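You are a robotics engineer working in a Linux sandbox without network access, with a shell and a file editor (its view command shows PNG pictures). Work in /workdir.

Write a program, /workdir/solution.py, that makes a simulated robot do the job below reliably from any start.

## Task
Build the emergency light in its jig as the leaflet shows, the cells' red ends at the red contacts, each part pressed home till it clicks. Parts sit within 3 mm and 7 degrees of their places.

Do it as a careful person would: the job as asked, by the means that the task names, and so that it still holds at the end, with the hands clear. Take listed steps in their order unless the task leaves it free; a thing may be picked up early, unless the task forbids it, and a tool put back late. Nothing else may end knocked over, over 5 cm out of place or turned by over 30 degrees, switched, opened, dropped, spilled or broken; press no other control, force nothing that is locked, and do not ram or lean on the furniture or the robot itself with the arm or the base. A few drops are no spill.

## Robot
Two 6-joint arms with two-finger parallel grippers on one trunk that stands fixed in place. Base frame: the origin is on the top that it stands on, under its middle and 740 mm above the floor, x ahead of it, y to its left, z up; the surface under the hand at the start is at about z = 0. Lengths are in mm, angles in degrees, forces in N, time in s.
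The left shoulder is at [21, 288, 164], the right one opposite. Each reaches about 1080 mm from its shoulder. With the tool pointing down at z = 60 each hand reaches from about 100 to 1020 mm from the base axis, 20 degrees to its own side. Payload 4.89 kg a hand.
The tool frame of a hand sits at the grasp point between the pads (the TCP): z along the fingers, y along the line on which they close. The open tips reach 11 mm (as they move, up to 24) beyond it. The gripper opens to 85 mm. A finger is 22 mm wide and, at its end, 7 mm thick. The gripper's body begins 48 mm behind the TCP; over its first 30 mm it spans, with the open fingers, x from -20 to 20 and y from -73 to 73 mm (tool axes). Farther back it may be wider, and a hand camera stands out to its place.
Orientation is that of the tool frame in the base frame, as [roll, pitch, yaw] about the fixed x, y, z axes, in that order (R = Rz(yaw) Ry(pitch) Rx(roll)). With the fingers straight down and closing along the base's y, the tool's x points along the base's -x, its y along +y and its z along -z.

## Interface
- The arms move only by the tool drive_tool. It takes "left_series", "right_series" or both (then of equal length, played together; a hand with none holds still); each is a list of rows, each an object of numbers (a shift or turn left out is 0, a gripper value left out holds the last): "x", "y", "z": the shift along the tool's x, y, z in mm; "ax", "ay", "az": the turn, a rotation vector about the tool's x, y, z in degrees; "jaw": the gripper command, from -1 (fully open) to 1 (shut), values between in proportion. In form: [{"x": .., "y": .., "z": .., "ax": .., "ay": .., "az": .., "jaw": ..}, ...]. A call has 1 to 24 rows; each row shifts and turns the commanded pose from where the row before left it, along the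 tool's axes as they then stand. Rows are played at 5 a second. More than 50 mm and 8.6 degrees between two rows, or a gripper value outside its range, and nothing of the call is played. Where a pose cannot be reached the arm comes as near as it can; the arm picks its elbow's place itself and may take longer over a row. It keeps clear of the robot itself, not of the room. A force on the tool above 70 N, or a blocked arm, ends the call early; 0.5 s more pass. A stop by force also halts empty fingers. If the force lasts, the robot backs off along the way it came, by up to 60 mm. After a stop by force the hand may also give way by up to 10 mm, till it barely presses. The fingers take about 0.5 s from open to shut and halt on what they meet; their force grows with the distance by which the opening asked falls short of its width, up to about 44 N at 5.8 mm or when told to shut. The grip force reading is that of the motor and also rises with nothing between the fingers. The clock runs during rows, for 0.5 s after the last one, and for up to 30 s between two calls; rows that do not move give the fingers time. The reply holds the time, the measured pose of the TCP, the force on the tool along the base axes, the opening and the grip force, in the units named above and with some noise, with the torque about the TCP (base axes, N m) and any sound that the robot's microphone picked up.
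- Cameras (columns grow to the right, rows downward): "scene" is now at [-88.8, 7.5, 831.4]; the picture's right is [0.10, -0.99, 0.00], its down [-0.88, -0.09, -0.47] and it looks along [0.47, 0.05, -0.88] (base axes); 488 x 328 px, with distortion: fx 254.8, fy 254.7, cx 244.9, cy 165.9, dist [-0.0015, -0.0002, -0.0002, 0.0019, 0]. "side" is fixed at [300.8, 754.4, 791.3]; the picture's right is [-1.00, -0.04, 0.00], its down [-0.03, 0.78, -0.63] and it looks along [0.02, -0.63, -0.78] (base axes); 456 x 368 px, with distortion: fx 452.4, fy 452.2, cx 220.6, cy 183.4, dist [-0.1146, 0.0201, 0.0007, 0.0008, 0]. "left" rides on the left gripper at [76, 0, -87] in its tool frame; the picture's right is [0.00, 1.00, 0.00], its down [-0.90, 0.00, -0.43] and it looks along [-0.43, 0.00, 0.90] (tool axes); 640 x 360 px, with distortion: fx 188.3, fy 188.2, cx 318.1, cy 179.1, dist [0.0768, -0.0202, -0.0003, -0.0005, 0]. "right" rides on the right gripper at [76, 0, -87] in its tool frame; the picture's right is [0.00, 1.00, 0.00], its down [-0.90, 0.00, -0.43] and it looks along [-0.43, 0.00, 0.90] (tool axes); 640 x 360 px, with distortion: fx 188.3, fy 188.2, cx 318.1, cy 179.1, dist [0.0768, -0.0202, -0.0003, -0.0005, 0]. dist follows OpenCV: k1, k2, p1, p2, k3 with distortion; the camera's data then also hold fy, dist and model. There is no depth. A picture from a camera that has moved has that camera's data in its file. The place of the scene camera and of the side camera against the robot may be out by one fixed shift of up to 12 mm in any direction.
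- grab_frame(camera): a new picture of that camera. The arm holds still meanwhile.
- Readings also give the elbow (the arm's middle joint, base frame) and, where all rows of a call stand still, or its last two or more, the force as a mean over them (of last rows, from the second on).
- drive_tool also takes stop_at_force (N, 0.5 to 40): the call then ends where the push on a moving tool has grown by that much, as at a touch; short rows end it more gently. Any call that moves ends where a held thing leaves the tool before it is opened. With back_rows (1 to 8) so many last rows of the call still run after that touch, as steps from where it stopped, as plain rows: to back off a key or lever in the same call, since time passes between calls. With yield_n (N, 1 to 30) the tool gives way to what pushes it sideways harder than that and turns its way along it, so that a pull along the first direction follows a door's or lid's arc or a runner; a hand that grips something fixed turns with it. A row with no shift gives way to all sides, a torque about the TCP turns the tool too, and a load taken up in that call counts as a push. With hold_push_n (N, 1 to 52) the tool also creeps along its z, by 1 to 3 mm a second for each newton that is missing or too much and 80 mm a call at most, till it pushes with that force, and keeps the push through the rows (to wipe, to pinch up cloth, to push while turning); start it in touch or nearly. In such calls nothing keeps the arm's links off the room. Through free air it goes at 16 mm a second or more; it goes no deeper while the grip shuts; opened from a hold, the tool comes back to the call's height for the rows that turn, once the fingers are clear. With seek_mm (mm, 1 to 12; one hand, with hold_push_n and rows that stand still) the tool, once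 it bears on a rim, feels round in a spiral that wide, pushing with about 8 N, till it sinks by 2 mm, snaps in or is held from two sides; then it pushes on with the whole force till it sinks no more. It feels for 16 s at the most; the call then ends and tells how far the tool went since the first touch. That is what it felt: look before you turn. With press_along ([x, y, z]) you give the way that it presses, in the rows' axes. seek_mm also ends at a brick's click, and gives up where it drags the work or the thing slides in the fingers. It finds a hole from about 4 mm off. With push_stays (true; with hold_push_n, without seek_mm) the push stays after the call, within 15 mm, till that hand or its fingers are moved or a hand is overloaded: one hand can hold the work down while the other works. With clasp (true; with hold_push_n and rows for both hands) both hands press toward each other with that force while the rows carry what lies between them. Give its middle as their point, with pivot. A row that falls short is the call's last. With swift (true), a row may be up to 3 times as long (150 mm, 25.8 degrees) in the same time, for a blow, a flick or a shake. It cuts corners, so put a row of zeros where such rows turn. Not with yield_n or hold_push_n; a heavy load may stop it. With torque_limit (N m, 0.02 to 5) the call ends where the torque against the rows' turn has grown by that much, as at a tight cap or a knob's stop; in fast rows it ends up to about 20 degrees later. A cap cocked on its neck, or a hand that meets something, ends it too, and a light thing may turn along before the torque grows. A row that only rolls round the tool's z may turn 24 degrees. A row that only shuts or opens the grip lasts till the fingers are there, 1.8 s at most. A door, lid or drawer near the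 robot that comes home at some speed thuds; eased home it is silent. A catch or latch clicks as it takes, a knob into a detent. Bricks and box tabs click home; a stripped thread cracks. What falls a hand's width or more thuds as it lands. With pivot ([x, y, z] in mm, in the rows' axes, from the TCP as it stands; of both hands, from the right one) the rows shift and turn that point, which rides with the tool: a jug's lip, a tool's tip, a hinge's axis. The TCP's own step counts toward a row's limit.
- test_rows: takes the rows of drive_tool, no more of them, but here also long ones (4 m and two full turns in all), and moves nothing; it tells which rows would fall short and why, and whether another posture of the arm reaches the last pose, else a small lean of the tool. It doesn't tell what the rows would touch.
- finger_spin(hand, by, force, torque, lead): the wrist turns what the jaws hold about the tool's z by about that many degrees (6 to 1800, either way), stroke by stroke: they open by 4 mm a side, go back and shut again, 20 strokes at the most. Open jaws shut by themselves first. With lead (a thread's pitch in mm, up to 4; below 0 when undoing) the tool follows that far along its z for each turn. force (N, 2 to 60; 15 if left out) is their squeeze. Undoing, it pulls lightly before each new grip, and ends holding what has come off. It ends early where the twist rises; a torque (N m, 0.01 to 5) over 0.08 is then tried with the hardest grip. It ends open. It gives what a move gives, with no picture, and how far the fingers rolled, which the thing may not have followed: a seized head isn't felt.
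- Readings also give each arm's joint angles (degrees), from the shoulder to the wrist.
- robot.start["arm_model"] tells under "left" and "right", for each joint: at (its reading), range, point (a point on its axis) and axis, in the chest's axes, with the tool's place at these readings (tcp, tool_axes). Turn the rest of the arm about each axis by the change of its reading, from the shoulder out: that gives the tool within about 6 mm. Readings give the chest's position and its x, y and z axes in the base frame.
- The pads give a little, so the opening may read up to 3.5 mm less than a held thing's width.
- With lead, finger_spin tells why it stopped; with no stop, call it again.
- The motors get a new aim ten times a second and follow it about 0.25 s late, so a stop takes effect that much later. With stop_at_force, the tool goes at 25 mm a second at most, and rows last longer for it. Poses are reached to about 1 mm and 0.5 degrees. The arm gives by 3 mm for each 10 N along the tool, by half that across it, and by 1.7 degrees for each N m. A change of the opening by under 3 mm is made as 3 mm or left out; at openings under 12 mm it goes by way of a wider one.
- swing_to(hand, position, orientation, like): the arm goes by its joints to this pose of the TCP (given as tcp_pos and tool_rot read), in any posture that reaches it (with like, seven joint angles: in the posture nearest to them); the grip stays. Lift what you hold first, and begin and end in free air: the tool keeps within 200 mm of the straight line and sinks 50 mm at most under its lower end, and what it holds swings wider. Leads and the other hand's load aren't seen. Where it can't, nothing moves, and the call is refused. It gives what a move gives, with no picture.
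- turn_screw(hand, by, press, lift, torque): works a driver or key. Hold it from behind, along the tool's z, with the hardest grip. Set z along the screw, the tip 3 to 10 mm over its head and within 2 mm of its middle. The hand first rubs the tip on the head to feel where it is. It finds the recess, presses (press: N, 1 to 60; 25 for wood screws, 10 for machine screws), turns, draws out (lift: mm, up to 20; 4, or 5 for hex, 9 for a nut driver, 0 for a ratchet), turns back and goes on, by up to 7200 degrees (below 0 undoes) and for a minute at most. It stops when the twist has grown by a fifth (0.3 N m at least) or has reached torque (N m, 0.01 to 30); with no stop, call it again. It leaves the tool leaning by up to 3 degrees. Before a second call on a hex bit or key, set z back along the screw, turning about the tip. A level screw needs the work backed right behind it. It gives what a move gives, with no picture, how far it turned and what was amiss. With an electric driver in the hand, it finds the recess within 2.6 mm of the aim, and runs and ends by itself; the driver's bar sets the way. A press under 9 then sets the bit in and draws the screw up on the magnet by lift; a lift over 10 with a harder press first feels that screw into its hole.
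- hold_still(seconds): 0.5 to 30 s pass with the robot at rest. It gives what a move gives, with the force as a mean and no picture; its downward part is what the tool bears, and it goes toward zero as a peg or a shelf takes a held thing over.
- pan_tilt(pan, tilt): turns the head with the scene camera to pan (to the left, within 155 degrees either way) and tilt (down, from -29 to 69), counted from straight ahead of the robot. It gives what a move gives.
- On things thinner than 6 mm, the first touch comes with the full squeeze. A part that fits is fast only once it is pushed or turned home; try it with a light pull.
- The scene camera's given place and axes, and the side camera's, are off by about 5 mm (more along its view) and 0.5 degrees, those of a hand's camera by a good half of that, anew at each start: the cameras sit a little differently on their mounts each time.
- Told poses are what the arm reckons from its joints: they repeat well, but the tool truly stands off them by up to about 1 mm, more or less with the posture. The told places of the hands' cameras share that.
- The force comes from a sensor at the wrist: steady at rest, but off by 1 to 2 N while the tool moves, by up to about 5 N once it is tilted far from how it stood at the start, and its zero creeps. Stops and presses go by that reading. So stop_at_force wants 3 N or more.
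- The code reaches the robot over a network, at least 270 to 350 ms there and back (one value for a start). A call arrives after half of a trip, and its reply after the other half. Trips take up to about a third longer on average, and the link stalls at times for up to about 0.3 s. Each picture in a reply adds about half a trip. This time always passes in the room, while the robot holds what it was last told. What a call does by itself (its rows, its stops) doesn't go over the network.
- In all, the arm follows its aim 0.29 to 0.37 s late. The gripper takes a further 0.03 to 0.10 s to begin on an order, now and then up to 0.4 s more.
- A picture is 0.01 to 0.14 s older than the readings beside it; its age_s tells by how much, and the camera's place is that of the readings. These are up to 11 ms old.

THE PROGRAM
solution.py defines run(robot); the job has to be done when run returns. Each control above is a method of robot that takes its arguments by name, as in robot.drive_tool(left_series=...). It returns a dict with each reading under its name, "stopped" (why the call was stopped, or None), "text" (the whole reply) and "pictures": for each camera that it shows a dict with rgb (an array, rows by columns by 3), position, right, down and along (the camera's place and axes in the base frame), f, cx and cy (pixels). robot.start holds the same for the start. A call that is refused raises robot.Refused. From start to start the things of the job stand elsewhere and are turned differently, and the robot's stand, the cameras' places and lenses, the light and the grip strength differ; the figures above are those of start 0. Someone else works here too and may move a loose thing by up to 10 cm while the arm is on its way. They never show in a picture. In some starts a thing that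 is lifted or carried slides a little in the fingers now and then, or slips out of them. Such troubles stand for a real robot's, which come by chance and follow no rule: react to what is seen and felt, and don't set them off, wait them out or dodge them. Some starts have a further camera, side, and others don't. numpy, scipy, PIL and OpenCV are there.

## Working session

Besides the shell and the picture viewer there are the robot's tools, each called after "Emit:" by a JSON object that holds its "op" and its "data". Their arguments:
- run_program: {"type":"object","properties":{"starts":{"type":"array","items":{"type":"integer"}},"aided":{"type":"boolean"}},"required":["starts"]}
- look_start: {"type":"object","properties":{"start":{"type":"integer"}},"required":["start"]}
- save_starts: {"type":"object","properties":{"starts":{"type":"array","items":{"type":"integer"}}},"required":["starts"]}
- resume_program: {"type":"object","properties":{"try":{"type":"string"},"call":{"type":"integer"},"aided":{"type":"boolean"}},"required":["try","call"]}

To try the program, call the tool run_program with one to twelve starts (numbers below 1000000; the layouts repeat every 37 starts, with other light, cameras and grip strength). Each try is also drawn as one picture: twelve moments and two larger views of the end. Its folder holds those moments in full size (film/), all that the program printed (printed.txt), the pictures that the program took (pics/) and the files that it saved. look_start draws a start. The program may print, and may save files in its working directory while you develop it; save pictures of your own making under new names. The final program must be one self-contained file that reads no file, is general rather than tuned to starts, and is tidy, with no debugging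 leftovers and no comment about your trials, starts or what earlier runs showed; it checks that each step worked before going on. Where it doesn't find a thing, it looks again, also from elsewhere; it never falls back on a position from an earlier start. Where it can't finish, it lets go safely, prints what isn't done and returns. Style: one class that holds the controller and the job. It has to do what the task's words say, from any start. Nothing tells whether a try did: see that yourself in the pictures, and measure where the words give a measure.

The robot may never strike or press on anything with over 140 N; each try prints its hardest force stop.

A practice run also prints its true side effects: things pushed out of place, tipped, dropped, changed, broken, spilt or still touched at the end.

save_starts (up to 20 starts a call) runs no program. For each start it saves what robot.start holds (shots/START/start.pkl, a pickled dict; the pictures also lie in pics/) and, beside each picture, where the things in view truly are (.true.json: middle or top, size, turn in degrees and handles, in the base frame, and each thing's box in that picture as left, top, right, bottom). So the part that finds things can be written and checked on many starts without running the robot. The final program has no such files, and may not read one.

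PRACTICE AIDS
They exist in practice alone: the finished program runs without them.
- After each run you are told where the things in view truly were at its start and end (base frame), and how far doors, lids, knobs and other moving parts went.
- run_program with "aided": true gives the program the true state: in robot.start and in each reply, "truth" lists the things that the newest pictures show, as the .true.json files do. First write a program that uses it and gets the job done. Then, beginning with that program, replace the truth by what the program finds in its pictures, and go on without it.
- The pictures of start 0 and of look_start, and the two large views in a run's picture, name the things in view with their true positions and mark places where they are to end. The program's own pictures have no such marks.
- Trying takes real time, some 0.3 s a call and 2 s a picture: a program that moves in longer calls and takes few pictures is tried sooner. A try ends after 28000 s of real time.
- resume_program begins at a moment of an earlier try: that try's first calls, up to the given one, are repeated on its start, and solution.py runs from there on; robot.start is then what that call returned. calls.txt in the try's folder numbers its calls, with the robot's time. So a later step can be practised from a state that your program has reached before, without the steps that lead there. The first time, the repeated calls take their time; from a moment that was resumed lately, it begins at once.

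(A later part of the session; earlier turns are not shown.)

```bash
cd /workdir/dev; wc -l src/*; cat build.sh; cat src/f_job.py
```

```text
   79 src/a_head.py
   88 src/b_kinds.py
   74 src/b_models.py
  219 src/c_motion.py
  207 src/d_find.py
  169 src/d_vision.py
  174 src/e_plan.py
  258 src/e_watch.py
  263 src/f_job.py
 1531 total
#!/bin/bash
cd /workdir/dev
{ cat src/a_head.py; echo; cat src/b_models.py; echo; echo; cat src/b_kinds.py; echo; echo; cat src/c_motion.py src/d_vision.py src/d_find.py src/e_plan.py src/e_watch.py src/f_job.py
  if [ "$1" = aided ]; then cat aided.py run_aided.py; elif [ "$1" = drops ]; then echo "SEED, CHANCE = ${2:-0}, ${3:-dict()}"; cat aided.py run_drops.py; else printf '\n\ndef run(robot):\n    Job(robot).run()\n'; fi; } > ../solution.py
python3 -m py_compile ../solution.py && wc -l ../solution.py
    # ---- Handling the parts ----

    def take(self, thing, plan):
        """Looks at a part from just short of the grasp, takes it and lifts it. False if the arm cannot get there."""
        hand, grip = plan.hand, pose(yaw=plan.turn) @ plan.grip
        self.park(OTHER[hand])
        if not self.travel(hand, self.standoff(thing.pose @ grip), plan.opening, [thing.pose @ grip]):
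            return False
        self.locate(thing, hand)
        self.seize(thing, hand, thing.pose @ grip, inv(plan.grip), plan.width, plan.opening)
        return True

    def seize(self, thing, hand, T, held, width, opening):
        """Closes the fingers on a part at tool pose T, where it lies in the hand as `held` says, and lifts it."""
        if not self.drive(hand, self.rows(self.line(self.tcp(hand), T @ pose(z=-16), 5.) + self.line(T @ pose(z=-16), T, 4.)[1:]) + [STILL],
                          stop_at_force=6.):
            raise self.Setback(f'the fingers met something beside the {thing.name}')
        miss = (inv(T) @ self.tcp(hand))[:3, 3]
        if not -4.5 < self.grip(hand, 0) - width < 2.5:
            self.grip(hand, opening)
            raise self.Setback(f'the fingers did not close on the {thing.name}')
        held = pose(x=-miss[0], z=-miss[2]) @ held
        self.load = Record(hand=hand, thing=thing, held=held, width=self.width(hand), slack=9, spheres=self.outline(KINDS[thing.name], held))
        T = self.tcp(hand)
        lift = [T, shifted(T, UP * 10), shifted(T, UP * 28)]
        if not self.in_reach(hand, lift):
            lift[2] = self.standoff(T)
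        self.drive(hand, self.rows(lift[:1] + self.line(*lift[1:], 10.)) + [STILL])
        self.check_hold()

    def check_hold(self):
        load = self.load
        load.thing.pose = self.tcp(load.hand) @ load.held
        if self.width(load.hand) < load.width - 5:
            self.load = None
            raise self.Setback(f'the {load.thing.name} has slipped out of the fingers')

    def lower(self, hand, T):
        """Lines the hand up over pose T and lowers it till it touches; tells how far over T it has stopped."""
        self.move(hand, shifted(T, UP * (self.tcp(hand)[2, 3] - T[2, 3])))
        self.move(hand, shifted(T, UP * -4), 4., stop_at_force=4.)
        return self.tcp(hand)[2, 3] - T[2, 3]

    def seek(self, hand):
        """Feels round with a light downward push till the held part sinks in."""
        self.drive(hand, [STILL], hold_push_n=10., seek_mm=4., press_along=[-float(v) for v in self.tcp(hand)[2, :3]])

    def bear_down(self, hand, limit):
        """Pushes straight down, harder step by step, till the part clicks or the force nears the limit, then eases off."""
        start, rest, depth = self.tcp(hand), self.reading[hand + '_force'][2], 0.
        while not self.clicked and depth < 24:
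            step = min(6., (limit - self.reading[hand + '_force'][2] + rest) / STIFFNESS)
            if step < 1.2:
                break
            depth += step
            if not self.drive(hand, self.rows(self.line(start, shifted(start, UP * -step), 3.)) + [STILL]):
                return
        sunk = start[2, 3] - self.tcp(hand)[2, 3]
        if depth - sunk > 1.5:
            self.drive(hand, self.rows([start, shifted(start, UP * (depth - sunk - 1))]))

    def release(self, spare=6.):
        load, self.load = self.load, None
        load.thing.pose, load.thing.failed = self.tcp(load.hand) @ load.held, set()
        self.grip(load.hand, load.width + spare)
        self.back_off(load.hand)

    def back_off(self, hand):
        T = self.tcp(hand)
        self.drive(hand, self.rows(self.line(T, T @ pose(z=-12), 12.) + self.line(T @ pose(z=-12), self.standoff(T), 14.)[1:]) + [STILL])

    def carry(self, target, height):
        """Carries the held part to a height over a pose, and sees how it lies in the fingers there."""
        hand, T = self.load.hand, target @ inv(self.load.held)
        arrived = self.travel(hand, shifted(T, UP * height), then=[T])
        self.check_hold()
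        return arrived

    def put_down(self, target):
        """Sets the held part down on the bench. False if the arm cannot get there or the part comes down on something."""
        hand, thing = self.load.hand, self.load.thing
        if not self.carry(target, 30):
            return False
        self.sight_load()
        gap = self.lower(hand, target @ inv(self.load.held))
        self.check_hold()
        if gap > self.load.slack:
            self.load.slack += 5
            self.move(hand, shifted(self.tcp(hand), UP * 25))
            return False
        self.release(9.)
        thing.pose = shifted(thing.pose, UP * (target[2, 3] - thing.pose[2, 3]))
        return True

    def set_aside(self):
        """Puts the held part down on the nearest free spot that the arm can reach, turned toward how it should lie."""
        load = self.load
        kind, boxes = KINDS[load.thing.name], self.obstacles([load.thing])
        laid = self.laid(kind, load.held, load.width + 9)[1]
        self.disturbed.add(load.thing.name)
        for limit, spot in itertools.product((40, np.inf), self.free_spots(load.thing)):
            targets = [pose(*spot, 0, yaw) @ laid for yaw in range(0, 360, 30)]
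            costs = [(self.strain(load.hand, T @ inv(load.held), load.width + 9, boxes), T) for T in targets
                     if self.box_gaps(self.outline(kind, T), boxes)[:, :-1].min() > 12]
            costs = [(cost, T) for cost, T in costs if cost is not None and cost < limit]
            if costs and self.put_down(min(costs, key=lambda way: way[0])[1]):
                return
        raise self.Setback(f'there is no place to put the {load.thing.name} down')

    def fit_in(self, seat):
        """Brings the held part into the guides of its seat, pushes it as far as the fingers may and lets go."""
        hand, thing = self.load.hand, self.load.thing
        kind = KINDS[thing.name]
        if not self.carry(self.housing @ seat, kind.hover):
            raise self.Setback(f'the {hand} hand finds no way to the seat of the {thing.name}')
        for _ in range(2):
            self.sight_load(seat)
            home = self.housing @ seat @ inv(self.load.held)
            self.clicked = False
            self.lower(hand, home)
            for feel in range(2 if kind.long else 4):
                if feel:
                    self.seek(hand)
                self.check_hold()
                gap = self.tcp(hand)[2, 3] - home[2, 3]
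                if kind.force and not self.clicked and -3.5 < gap < kind.mouth + 5 * (feel > 0 or kind.long):
                    self.bear_down(hand, kind.force)
                if self.clicked or self.tcp(hand)[2, 3] - home[2, 3] < kind.caught:
                    return self.release()
            self.move(hand, shifted(self.tcp(hand), UP * (home[2, 3] + kind.hover - self.tcp(hand)[2, 3])), 8.)
        raise self.Setback(f'the {thing.name} does not enter its seat')

    def press(self, thing, seat):
        """Presses a part home with the shut fingertips, and tells how far it then stands over its seat."""
        kind, gaps = KINDS[thing.name], []
        boxes = self.obstacles([t for t in self.things if t.seated or t is thing], [])
        for point in kind.push:
            ways = [(hand, grasp(apply(self.housing @ seat, point), yaw, 0)) for hand in HANDS for yaw in (0, 180)]
            ways = [(self.strain(hand, T, 0, boxes), hand, T) for hand, T in ways]
            ways = [(cost + 30 * self.parked(hand), hand, T) for cost, hand, T in ways if cost is not None]
            for _, hand, T in sorted(ways, key=lambda way: way[0]):
                self.park(OTHER[hand])
                if self.travel(hand, shifted(T, UP * 32), 0., [T]):
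                    break
            else:
                raise self.Setback(f'no hand can press the {thing.name}')
            if -3.5 < self.lower(hand, T) < kind.caught + 1:
                self.bear_down(hand, 56. if kind.clicks else 20.)
            gaps.append(self.tcp(hand)[2, 3] - T[2, 3])
            self.back_off(hand)
        return hand, max(gaps, key=abs)

    def take_out(self, thing, seat, gap):
        """Lifts a part that would not go home out of its guides and sets it aside."""
        kind = KINDS[thing.name]
        for (hand, flip), (_, target) in sorted(self.seatings(thing, seat).items(), key=lambda way: way[1][0]):
            grip = pose(yaw=flip) @ kind.grip
            T = shifted(self.housing @ target, UP * gap) @ grip
            self.park(OTHER[hand])
            if self.travel(hand, self.standoff(T), kind.width + 7, [T]):
                self.seize(thing, hand, T, inv(grip), kind.width, kind.width + 7)
                return self.set_aside()

    # ---- The job ----

    def lodged(self, thing, seat):
        """Whether a part has come to stand in the guides of its seat."""
        kind = KINDS[thing.name]
        offsets = [inv(self.housing @ seat) @ thing.pose @ pose(yaw=turn) for turn in kind.turns]
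        corners = block(0, (0, 0, 0), kind.size)[1]
        return any((abs(apply(T, corners) - corners) < (5, 5, kind.caught + 3)).all() and norm(T[:2, 3]) < 2.5 for T in offsets)

    def bring(self, thing, seat):
        """Gets a part into the guides of its seat, by way of free spots where need be."""
        for _ in range(6):
            self.inspect(thing)
            if self.lodged(thing, seat) and 'press' not in thing.failed:
                return thing.failed.add('press')
            for plan in itertools.islice((plan for plan in self.plans(thing, seat) if plan.key not in thing.failed), 30):
                thing.failed.add(plan.key)
                if self.take(thing, plan):
                    break
            else:
                thing.failed.clear()
                raise self.Setback(f'no hand can take the {thing.name}')
            if plan.final:
                return self.fit_in(plan.target)
            if plan.target is None or not self.put_down(plan.target):
                self.set_aside()
        raise self.Setback(f'the {thing.name} does not come to lie as needed')

    def install(self, thing, seat):
        """Fits one part and makes sure that it is home."""
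        kind, self.clicked = KINDS[thing.name], False
        self.bring(thing, seat)
        if not self.clicked:
            hand, gap = self.press(thing, seat)
            if not (self.clicked or abs(gap) < (.8 if kind.clicks else 2.) and self.confirm(thing, seat, hand)):
                if -2 < gap < kind.mouth:
                    self.take_out(thing, seat, gap)
                raise self.Setback(f'the {thing.name} is not home')
        thing.pose, thing.seated = self.housing @ seat, True
        self.assembly = model(self.assembly.solids + placed(seat, kind.shape.solids), 2.5)
        if all(t.seated for t in self.things if t.name == thing.name):
            self.disturbed.discard(thing.name)

    def recover(self):
        """Frees the hands after a setback and gets them off the bench."""
        if self.load and self.width(self.load.hand) < self.load.width - 5:
            self.load.thing.pose = self.tcp(self.load.hand) @ self.load.held
            self.load = None
        for hand in HANDS:
            if self.tcp(hand)[2, 3] < 62:
                if self.load:
                    self.move(hand, shifted(self.tcp(hand), UP * 25), 10.)
                else:
                    self.back_off(hand)
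        if self.load:
            self.set_aside()

    def step(self, name, seat):
        """Carries out one step of the leaflet, with new attempts after setbacks."""
        for attempt in range(ATTEMPTS):
            try:
                self.recover()
                if self.surveyed:
                    self.check_leaflet()
                else:
                    self.survey(closely=attempt > 1)
                thing = self.choose(name, apply(self.housing, seat[:3, 3]))
                thing.attempts += 1
                return self.install(thing, seat)
            except self.Setback as setback:
                print(f'Trying again: {setback}.')
                self.surveyed = False
                self.disturbed.add(name)
        raise self.Setback(f'the {name} could not be fitted')

    def let_go(self):
        """Lowers a part that is still held onto whatever is under it, and opens the fingers."""
        if self.load:
            T = self.tcp(self.load.hand)
            self.lower(self.load.hand, shifted(T, -UP * T[2, 3]))
            self.release()

    def retire(self):
        """Leaves the hands empty and clear of the work."""
        for action in (self.recover, self.let_go, *(lambda hand=hand: self.park(hand) for hand in HANDS)):
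            try:
                action()
            except (self.Setback, self.robot.Refused) as trouble:
                print(f'While clearing the hands: {trouble}.')

    def run(self):
        left = list(STEPS)
        try:
            while left:
                self.step(left[0][0], pose(*left[0][1]))
                left.pop(0)
            print('The emergency light is built.')
        except (self.Setback, self.robot.Refused) as trouble:
            print(f'Stopped: {trouble}. Not fitted: {", ".join(name for name, _ in left)}.')
        self.retire()
```

```bash
cd /workdir/dev; cat src/a_head.py src/c_motion.py
```

```text
"""Builds the emergency light in its jig, following the leaflet.

The hand cameras find every thing by fitting a small solid model of it. Each part is then carried to
its seat by whichever hand can do so, if need be by way of a free spot on the bench, and is pressed
till it clicks. Lengths are in mm and angles in degrees; poses are 4 x 4 matrices in the base frame.
"""
import itertools
from types import SimpleNamespace as Record

import cv2
import numpy as np
from scipy.spatial import ConvexHull
from scipy.spatial.transform import Rotation

HANDS = ('left', 'right')
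OTHER = {'left': 'right', 'right': 'left'}
SIDE = {'left': -1, 'right': 1}
UPPER_ARM, FOREARM, OFFSET, WRIST, FLANGE = 425., 392., 134., 100., 242.
UP = np.array([0., 0., 1.])
STILL = {'x': 0.}
HEADROOM = 32.
STIFFNESS = 2.6
ATTEMPTS = 9
TILTS = (0, 20, -20, 38, -38, 52, -50, 62)
inv, norm = np.linalg.inv, np.linalg.norm


def pose(x=0., y=0., z=0., yaw=0., pitch=0., roll=0.):
    T = np.eye(4)
    T[:3, :3] = Rotation.from_euler('xyz', [roll, pitch, yaw], degrees=True).as_matrix()
    T[:3, 3] = x, y, z
    return T


def screw(motion):
    """The pose for a shift followed by a rotation vector in radians."""
    T = pose(*motion[:3])
    T[:3, :3] = Rotation.from_rotvec(motion[3:]).as_matrix()
    return T


def apply(T, points):
    return np.asarray(points) @ T[:3, :3].T + T[:3, 3]


def shifted(T, by):
    T = T.copy()
    T[:3, 3] += by
    return T


def tip_reach(width):
    """How far the fingertips stand beyond the TCP at this opening."""
    return 24 - 57.15 * (1 - np.sqrt(1 - (width / 114.3 - .087) ** 2))


def grasp(tips, yaw, width, tilt=0.):
    """The tool pose with the fingertips at a point. At yaw 0 they close along y; tilt raises the camera."""
    return pose(*tips, yaw, tilt) @ DOWN @ pose(z=-tip_reach(width))


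def hand_spheres(width):
    """Spheres (x, y, z, radius) in the tool frame round fingers, linkage and camera, with their margins."""
    tip, half = tip_reach(width), width / 2
    finger = [(x, half + 3.5, tip - z, 4.7) for x in (-7.5, -3.75, 0, 3.75, 7.5) for z in (4.7, 8)]
    finger += [(x, half + 6.5, tip - z, 7.7) for x in (-5, 0, 5) for z in (14, 23, 32)]
    finger += [(x, half + y, tip - 47, 14) for x in (-8, 8) for y in (9, 21)]
    finger += [(0, half / 2 + 42, -42, 18), (0, 52 + half / 5, -62, 19), (0, half / 2 + 12, -50, 22)]
    finger = np.array(finger)
    return np.vstack([finger, finger * [1, -1, 1, 1], [(82, 0, -99, 29), (55, 0, -100, 19)]])


DOWN = pose(pitch=180)
LENS, SIGHT = np.array([76., 0., -87.]), np.array([-.24, 0., .97])
MAST = np.array([(0, 0, 10, 54), (0, 0, 45, 54), (0, 0, 80, 42), (52, 0, 108, 32), (22, 0, 108, 34), (-20, 0, 108, 36),
                 (-65, 0, 108, 36), (-45, 0, 190, 62), (-55, 0, 260, 55)]
                + [(.14 * (120 - z), 0, z, 30) for z in range(150, 860, 40)], float)
PARK = {'left': pose(420, 400, 430) @ DOWN, 'right': pose(400, -286, 430) @ DOWN}

class Job:
    """The controller of the two arms and their cameras, and the assembly that it carries out."""

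    class Setback(Exception):
        """A step went wrong in a way that a new look and a new attempt may put right."""

    def __init__(self, robot):
        self.robot = robot
        self.reading = robot.start
        chest = np.array(robot.start['chest position'])
        self.base = {hand: chest + robot.start['arm_model'][hand]['point'][0] for hand in HANDS}
        self.things = []
        self.housing = self.leaflet = None
        self.assembly = model(HOUSING, 2.5)
        self.surveyed = False
        self.disturbed = set()
        self.mirages = []
        self.load = None
        self.clicked = False
        self.mount = {hand: np.eye(4) for hand in HANDS}
        self.calibrations = {hand: [] for hand in HANDS}
        self.cast = {}

    # ---- The arms ----

    def tcp(self, hand):
        return pose(*self.reading[hand + '_tcp_pos'], *self.reading[hand + '_tool_rot'][::-1])

    def width(self, hand):
        return self.reading[hand + '_gripper_width']

    def posture(self, hand, T):
        """Heading of the arm, radius of the wrist, height of the TCP and the three wrist angles."""
        wrist = T[:3, 3] - FLANGE * T[:3, 2] - self.base[hand]
        radius = np.sqrt(max(wrist[0] ** 2 + wrist[1] ** 2 - OFFSET ** 2, 1.))
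        heading = np.degrees(np.arctan2(wrist[1], wrist[0]) - np.arctan2(SIDE[hand] * OFFSET, radius))
        angles = Rotation.from_matrix((pose(yaw=-heading) @ T @ DOWN)[:3, :3]).as_euler('YXZ', degrees=True)
        return np.r_[(heading + 180) % 360 - 180, radius, T[2, 3], angles]

    def links(self, hand, postures):
        """For each posture: the tool pose, spheres round the arm's links and whether the joints allow it."""
        S = np.atleast_2d(postures)
        heading, pitch = np.radians(S[:, 0]), np.radians(S[:, 3])
        out = np.c_[np.cos(heading), np.sin(heading), 0 * heading]
        across = SIDE[hand] * np.cross(UP, out)
        turn = Rotation.from_rotvec(np.outer(heading, UP)) * Rotation.from_euler('YXZ', S[:, 3:], degrees=True)
        T = np.tile(np.eye(4), (len(S), 1, 1))
        T[:, :3, :3] = turn.as_matrix() @ DOWN[:3, :3]
        shoulder, along = self.base[hand] + 0 * out, T[:, :3, 2]
        height = S[:, 2] - FLANGE * along[:, 2] - shoulder[:, 2]
        a, b = S[:, 1] - WRIST * np.cos(pitch), height + WRIST * np.sin(pitch)
        span = np.hypot(a, b)
        rise = np.arctan2(b, a) + np.arccos(np.clip((UPPER_ARM ** 2 + span ** 2 - FOREARM ** 2) / (2 * UPPER_ARM * span), -1, 1))
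        elbow = shoulder + UPPER_ARM * (out * np.cos(rise)[:, None] + np.outer(np.sin(rise), UP))
        wrist = shoulder + out * a[:, None] + np.outer(b, UP)
        centre = shoulder + out * S[:, 1:2] + np.outer(height, UP) + OFFSET * across
        T[:, :3, 3] = centre + FLANGE * along
        slope = np.degrees(np.arctan2(b - UPPER_ARM * np.sin(rise), a - UPPER_ARM * np.cos(rise)))
        bend = (90 - slope) % 360 - S[:, 3]
        allowed = ((abs(S[:, 0]) < 166) & (S[:, 1] > 60) & (span > 135) & (span < 795) & (rise < np.pi)
                   & (bend > -62) & (bend < 268) & (abs(S[:, 4]) < 72) & (abs(S[:, 5]) < 170))
        spheres = [(shoulder + UP * z, r) for z, r in ((-150, 76), (-110, 68), (-70, 62), (-25, 62), (20, 62))]
        spheres += [(shoulder + across * d, 62) for d in (55, 105, 155)]
        spheres += [(shoulder + (elbow - shoulder) * t + across * 138, 53) for t in np.linspace(.12, .9, 8)]
        spheres += [(elbow + across * d, 58) for d in (20, 80, 145)]
        spheres += [(elbow + (wrist - elbow) * t + across * 7, 41) for t in np.linspace(.12, .92, 9)]
        spheres += [(wrist + across * d, 43) for d in (-12, 35, 85, 134)] + [((wrist + across * OFFSET + centre) / 2, 43)]
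        spheres += [(centre + along * d, 43) for d in (-20, 20, 60, 95, 130, 158)]
        return T, np.stack([np.c_[p, np.full(len(S), r)] for p, r in spheres], 1), allowed

    def obstacles(self, without=(), housing=HOUSING_BOXES, floor=0.):
        """Everything that stands on the bench or round it, as boxes: inverse poses and half sizes."""
        boxes = [(thing.pose, KINDS[thing.name].size) for thing in self.things if not any(thing is t for t in without)]
        if self.housing is not None:
            boxes += [(self.housing @ T, size) for T, size in JIG_BOXES + housing]
            boxes += [(shifted(T, self.housing[:3, 3]), size) for T, size in WALLS]
        if self.leaflet is not None:
            boxes += [(self.leaflet @ T, np.add(size, 16)) for T, size in LEAFLET_BOXES]
        else:
            boxes.append(UNSEEN)
        boxes.append((pose(z=floor - 100), (4000, 4000, 200)))
        return inv([T for T, _ in boxes]), np.array([size for _, size in boxes]) / 2

    @staticmethod
    def box_gaps(spheres, boxes):
        frames, halves = boxes
        local = np.einsum('bij,...j->...bi', frames[:, :3, :3], spheres[..., :3]) + frames[:, :3, 3]
        beyond = abs(local) - halves
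        return norm(np.maximum(beyond, 0), axis=-1) + np.minimum(beyond.max(-1), 0) - spheres[..., 3:]

    def clearance(self, hand, postures, width, boxes, load=None, other=None):
        """For each posture, the room left over the safe distance: to the things, and to the robot itself."""
        def gap(a, b):
            return (norm(a[:, :, None, :3] - b[:, None, :, :3], axis=3) - a[:, :, None, 3] - b[:, None, :, 3]).min((1, 2))

        def carried(local):
            centres = np.einsum('nij,mj->nmi', T[:, :3, :3], local[:, :3]) + T[:, None, :3, 3]
            return np.concatenate([centres, np.tile(local[:, 3:], (len(T), 1, 1))], 2)

        T, arm, allowed = self.links(hand, postures)
        idle = self.links(OTHER[hand], self.posture(OTHER[hand], self.tcp(OTHER[hand]) if other is None else other))
        idle = np.concatenate([idle[1], [[(*idle[0][0, :3, 3], 45)]]], 1)
        tool = carried(hand_spheres(width))
        moving = np.concatenate([arm[:, 5:], tool], 1)
        room = np.minimum(self.box_gaps(tool, boxes).min((1, 2)), self.box_gaps(arm[:, 5:], boxes).min((1, 2)) - 10)
        body = np.min([gap(moving[:, 23:], arm[:, :16]) - 16, gap(moving[:, 32:], arm[:, 19:28]), gap(moving, idle) - 22,
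                       gap(moving, MAST[None]) * 4], axis=0)
        if load is not None:
            cargo = carried(load)
            room = np.minimum(room, self.box_gaps(cargo, boxes).min((1, 2)))
            body = np.min([body, 4 * gap(cargo, arm[:, :16]) + 20, 4 * gap(cargo, idle) + 20, 4 * gap(cargo, MAST[None]) + 20], axis=0)
        return np.where(allowed, room, -1e3), body

    def sweep(self, hand, a, b, step=45., turn=8.):
        """Postures from a to b, spaced so that each pair of them makes one row."""
        T = self.links(hand, np.linspace(a, b, 13))[0]
        length = 12 * norm(np.diff(T[:, :3, 3], axis=0), axis=1).max()
        angle = 12 * np.degrees(Rotation.from_matrix(T[:-1, :3, :3].transpose(0, 2, 1) @ T[1:, :3, :3]).magnitude().max())
        return np.linspace(a, b, 1 + int(np.ceil(max(length / step, angle / turn, 1))))

    def routes(self, hand, goal, width, margin):
        """Free ways for a hand to a tool pose, lowest first, each as the postures at its corners."""
        load, without = (self.load.spheres, [self.load.thing]) if self.load and self.load.hand == hand else (None, [])
        low, high = self.obstacles(without), self.obstacles(without, floor=HEADROOM)
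        a, b = self.posture(hand, self.tcp(hand)), self.posture(hand, goal)
        room, body = self.clearance(hand, [a, b], width, low, load)
        if room[1] < -1 or body[1] < -1:
            return

        def free(u, v, boxes, need_room, need_body):
            gaps = self.clearance(hand, self.sweep(hand, u, v, 14., 5.), width, boxes, load)
            return gaps[0].min() >= need_room and gaps[1].min() >= need_body

        def lifted(i, height):
            end = (a, b)[i]
            need_body = min(body[i], 20) - 4
            for out, aside in ((0, 0), (110, 0), (0, -12), (60, -24), (0, 12)):
                corner = end + [aside * SIDE[hand], out, max(0., height - end[2]), 0, 0, 0]
                if free(corner, corner, high, margin + 1, need_body) and free(end, corner, low, min(room[i], 1) - 1.5, need_body):
                    return corner

        for height in min(a[2], b[2]) + np.array([0, 15, 30, 50, 75, 110, 170, 250, 340]):
            u, v = lifted(0, height), lifted(1, height)
            if u is None or v is None or height > 520:
                continue
            need_body = min(24, self.clearance(hand, [u, v], width, low, load)[1].min() - 4)
            top, middle = max(u[2], v[2]), (u + v) / 2
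            for vias in ([], [np.r_[middle[0], 430, middle[2:]]], [np.r_[u[:3], v[3:]]], [np.r_[v[:3], u[3:]]],
                         [np.r_[u[0], 430, u[2:]], np.r_[v[0], 430, v[2:]]],
                         [np.r_[20 * SIDE[hand], 430, top, 0, 0, end[5]] for end in (u, v)]):
                corners = [u, *vias, v]
                if all(free(p, q, high, margin, need_body) for p, q in zip(corners, corners[1:])):
                    yield [a, *corners, b]
                    break

    @staticmethod
    def rows(poses):
        steps = [inv(a) @ b for a, b in zip(poses, poses[1:])]
        values = [np.r_[s[:3, 3], Rotation.from_matrix(s[:3, :3]).as_rotvec(degrees=True)] for s in steps]
        return [dict(zip(('x', 'y', 'z', 'ax', 'ay', 'az'), map(float, v))) for v in values]

    @staticmethod
    def line(a, b, step):
        move, spin = b[:3, 3] - a[:3, 3], Rotation.from_matrix(a[:3, :3].T @ b[:3, :3]).as_rotvec()
        count = int(np.ceil(max(norm(move) / step, np.degrees(norm(spin)) / 7, 1)))
        poses = [shifted(a, move * i / count) for i in range(count + 1)]
        for i, T in enumerate(poses):
            T[:3, :3] = a[:3, :3] @ Rotation.from_rotvec(spin * i / count).as_matrix()
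        return poses

    def drive(self, hand, rows, **options):
        """Plays the rows and tells whether they ran to their end."""
        for i in range(0, len(rows), 24):
            self.reading = self.robot.drive_tool(**{hand + '_series': rows[i:i + 24]}, **options)
            self.clicked |= any('heard' in line and 'snap' in line for line in self.reading['text'].splitlines())
            if self.reading['stopped'] or 'out of reach' in self.reading['text']:
                return False
        return True

    def move(self, hand, T, step=20., **options):
        return self.drive(hand, self.rows(self.line(self.tcp(hand), T, step)) + [STILL], **options)

    def grip(self, hand, width):
        self.drive(hand, [{'jaw': float(np.clip(1 - width / 42.5, -1, 1))}])
        return self.width(hand)

    def in_reach(self, hand, poses):
        poses = [poses[i] for i in np.unique(np.linspace(0, len(poses) - 1, 25).round().astype(int))]
        try:
            return 'fall short' not in self.robot.test_rows(**{hand + '_series': self.rows(poses)})['text']
        except self.robot.Refused:
            return False

    def travel(self, hand, goal, opening=None, then=(), margin=9.):
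        """Takes the hand through free air to a pose, if it can get there and on to the poses in `then`."""
        if opening is not None and opening < self.width(hand) - 4:
            self.grip(hand, opening)
        for corners in itertools.islice(self.routes(hand, goal, max(self.width(hand), opening or 0), margin), 3):
            legs = [self.links(hand, self.sweep(hand, a, b))[0] for a, b in zip(corners, corners[1:]) if abs(a - b).max() > .3]
            if not self.in_reach(hand, [self.tcp(hand), *(T for leg in legs for T in leg[1:]), goal, *then]):
                continue
            rows = [row for leg in legs for row in self.rows(leg) + [STILL]] or [STILL]
            if opening is not None:
                rows[0] = dict(rows[0], jaw=float(1 - opening / 42.5))
            if not self.drive(hand, rows):
                if 'blocked' in self.reading['text']:
                    wrist = apply(self.tcp(hand), (0, 0, -FLANGE)) * (1, 1, 0)
                    self.move(hand, shifted(self.tcp(hand), 40 * wrist / norm(wrist)), 5., stop_at_force=6.)
                raise self.Setback(f'the {hand} hand was stopped on its way')
            return True
        return False

    def parked(self, hand):
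        return norm(self.tcp(hand)[:3, 3] - PARK[hand][:3, 3]) < 15

    def park(self, hand):
        if not self.parked(hand) and not any(self.travel(hand, PARK[hand], margin=margin) for margin in (9., 0.)):
            raise self.Setback(f'the {hand} hand finds no way clear of the bench')
```

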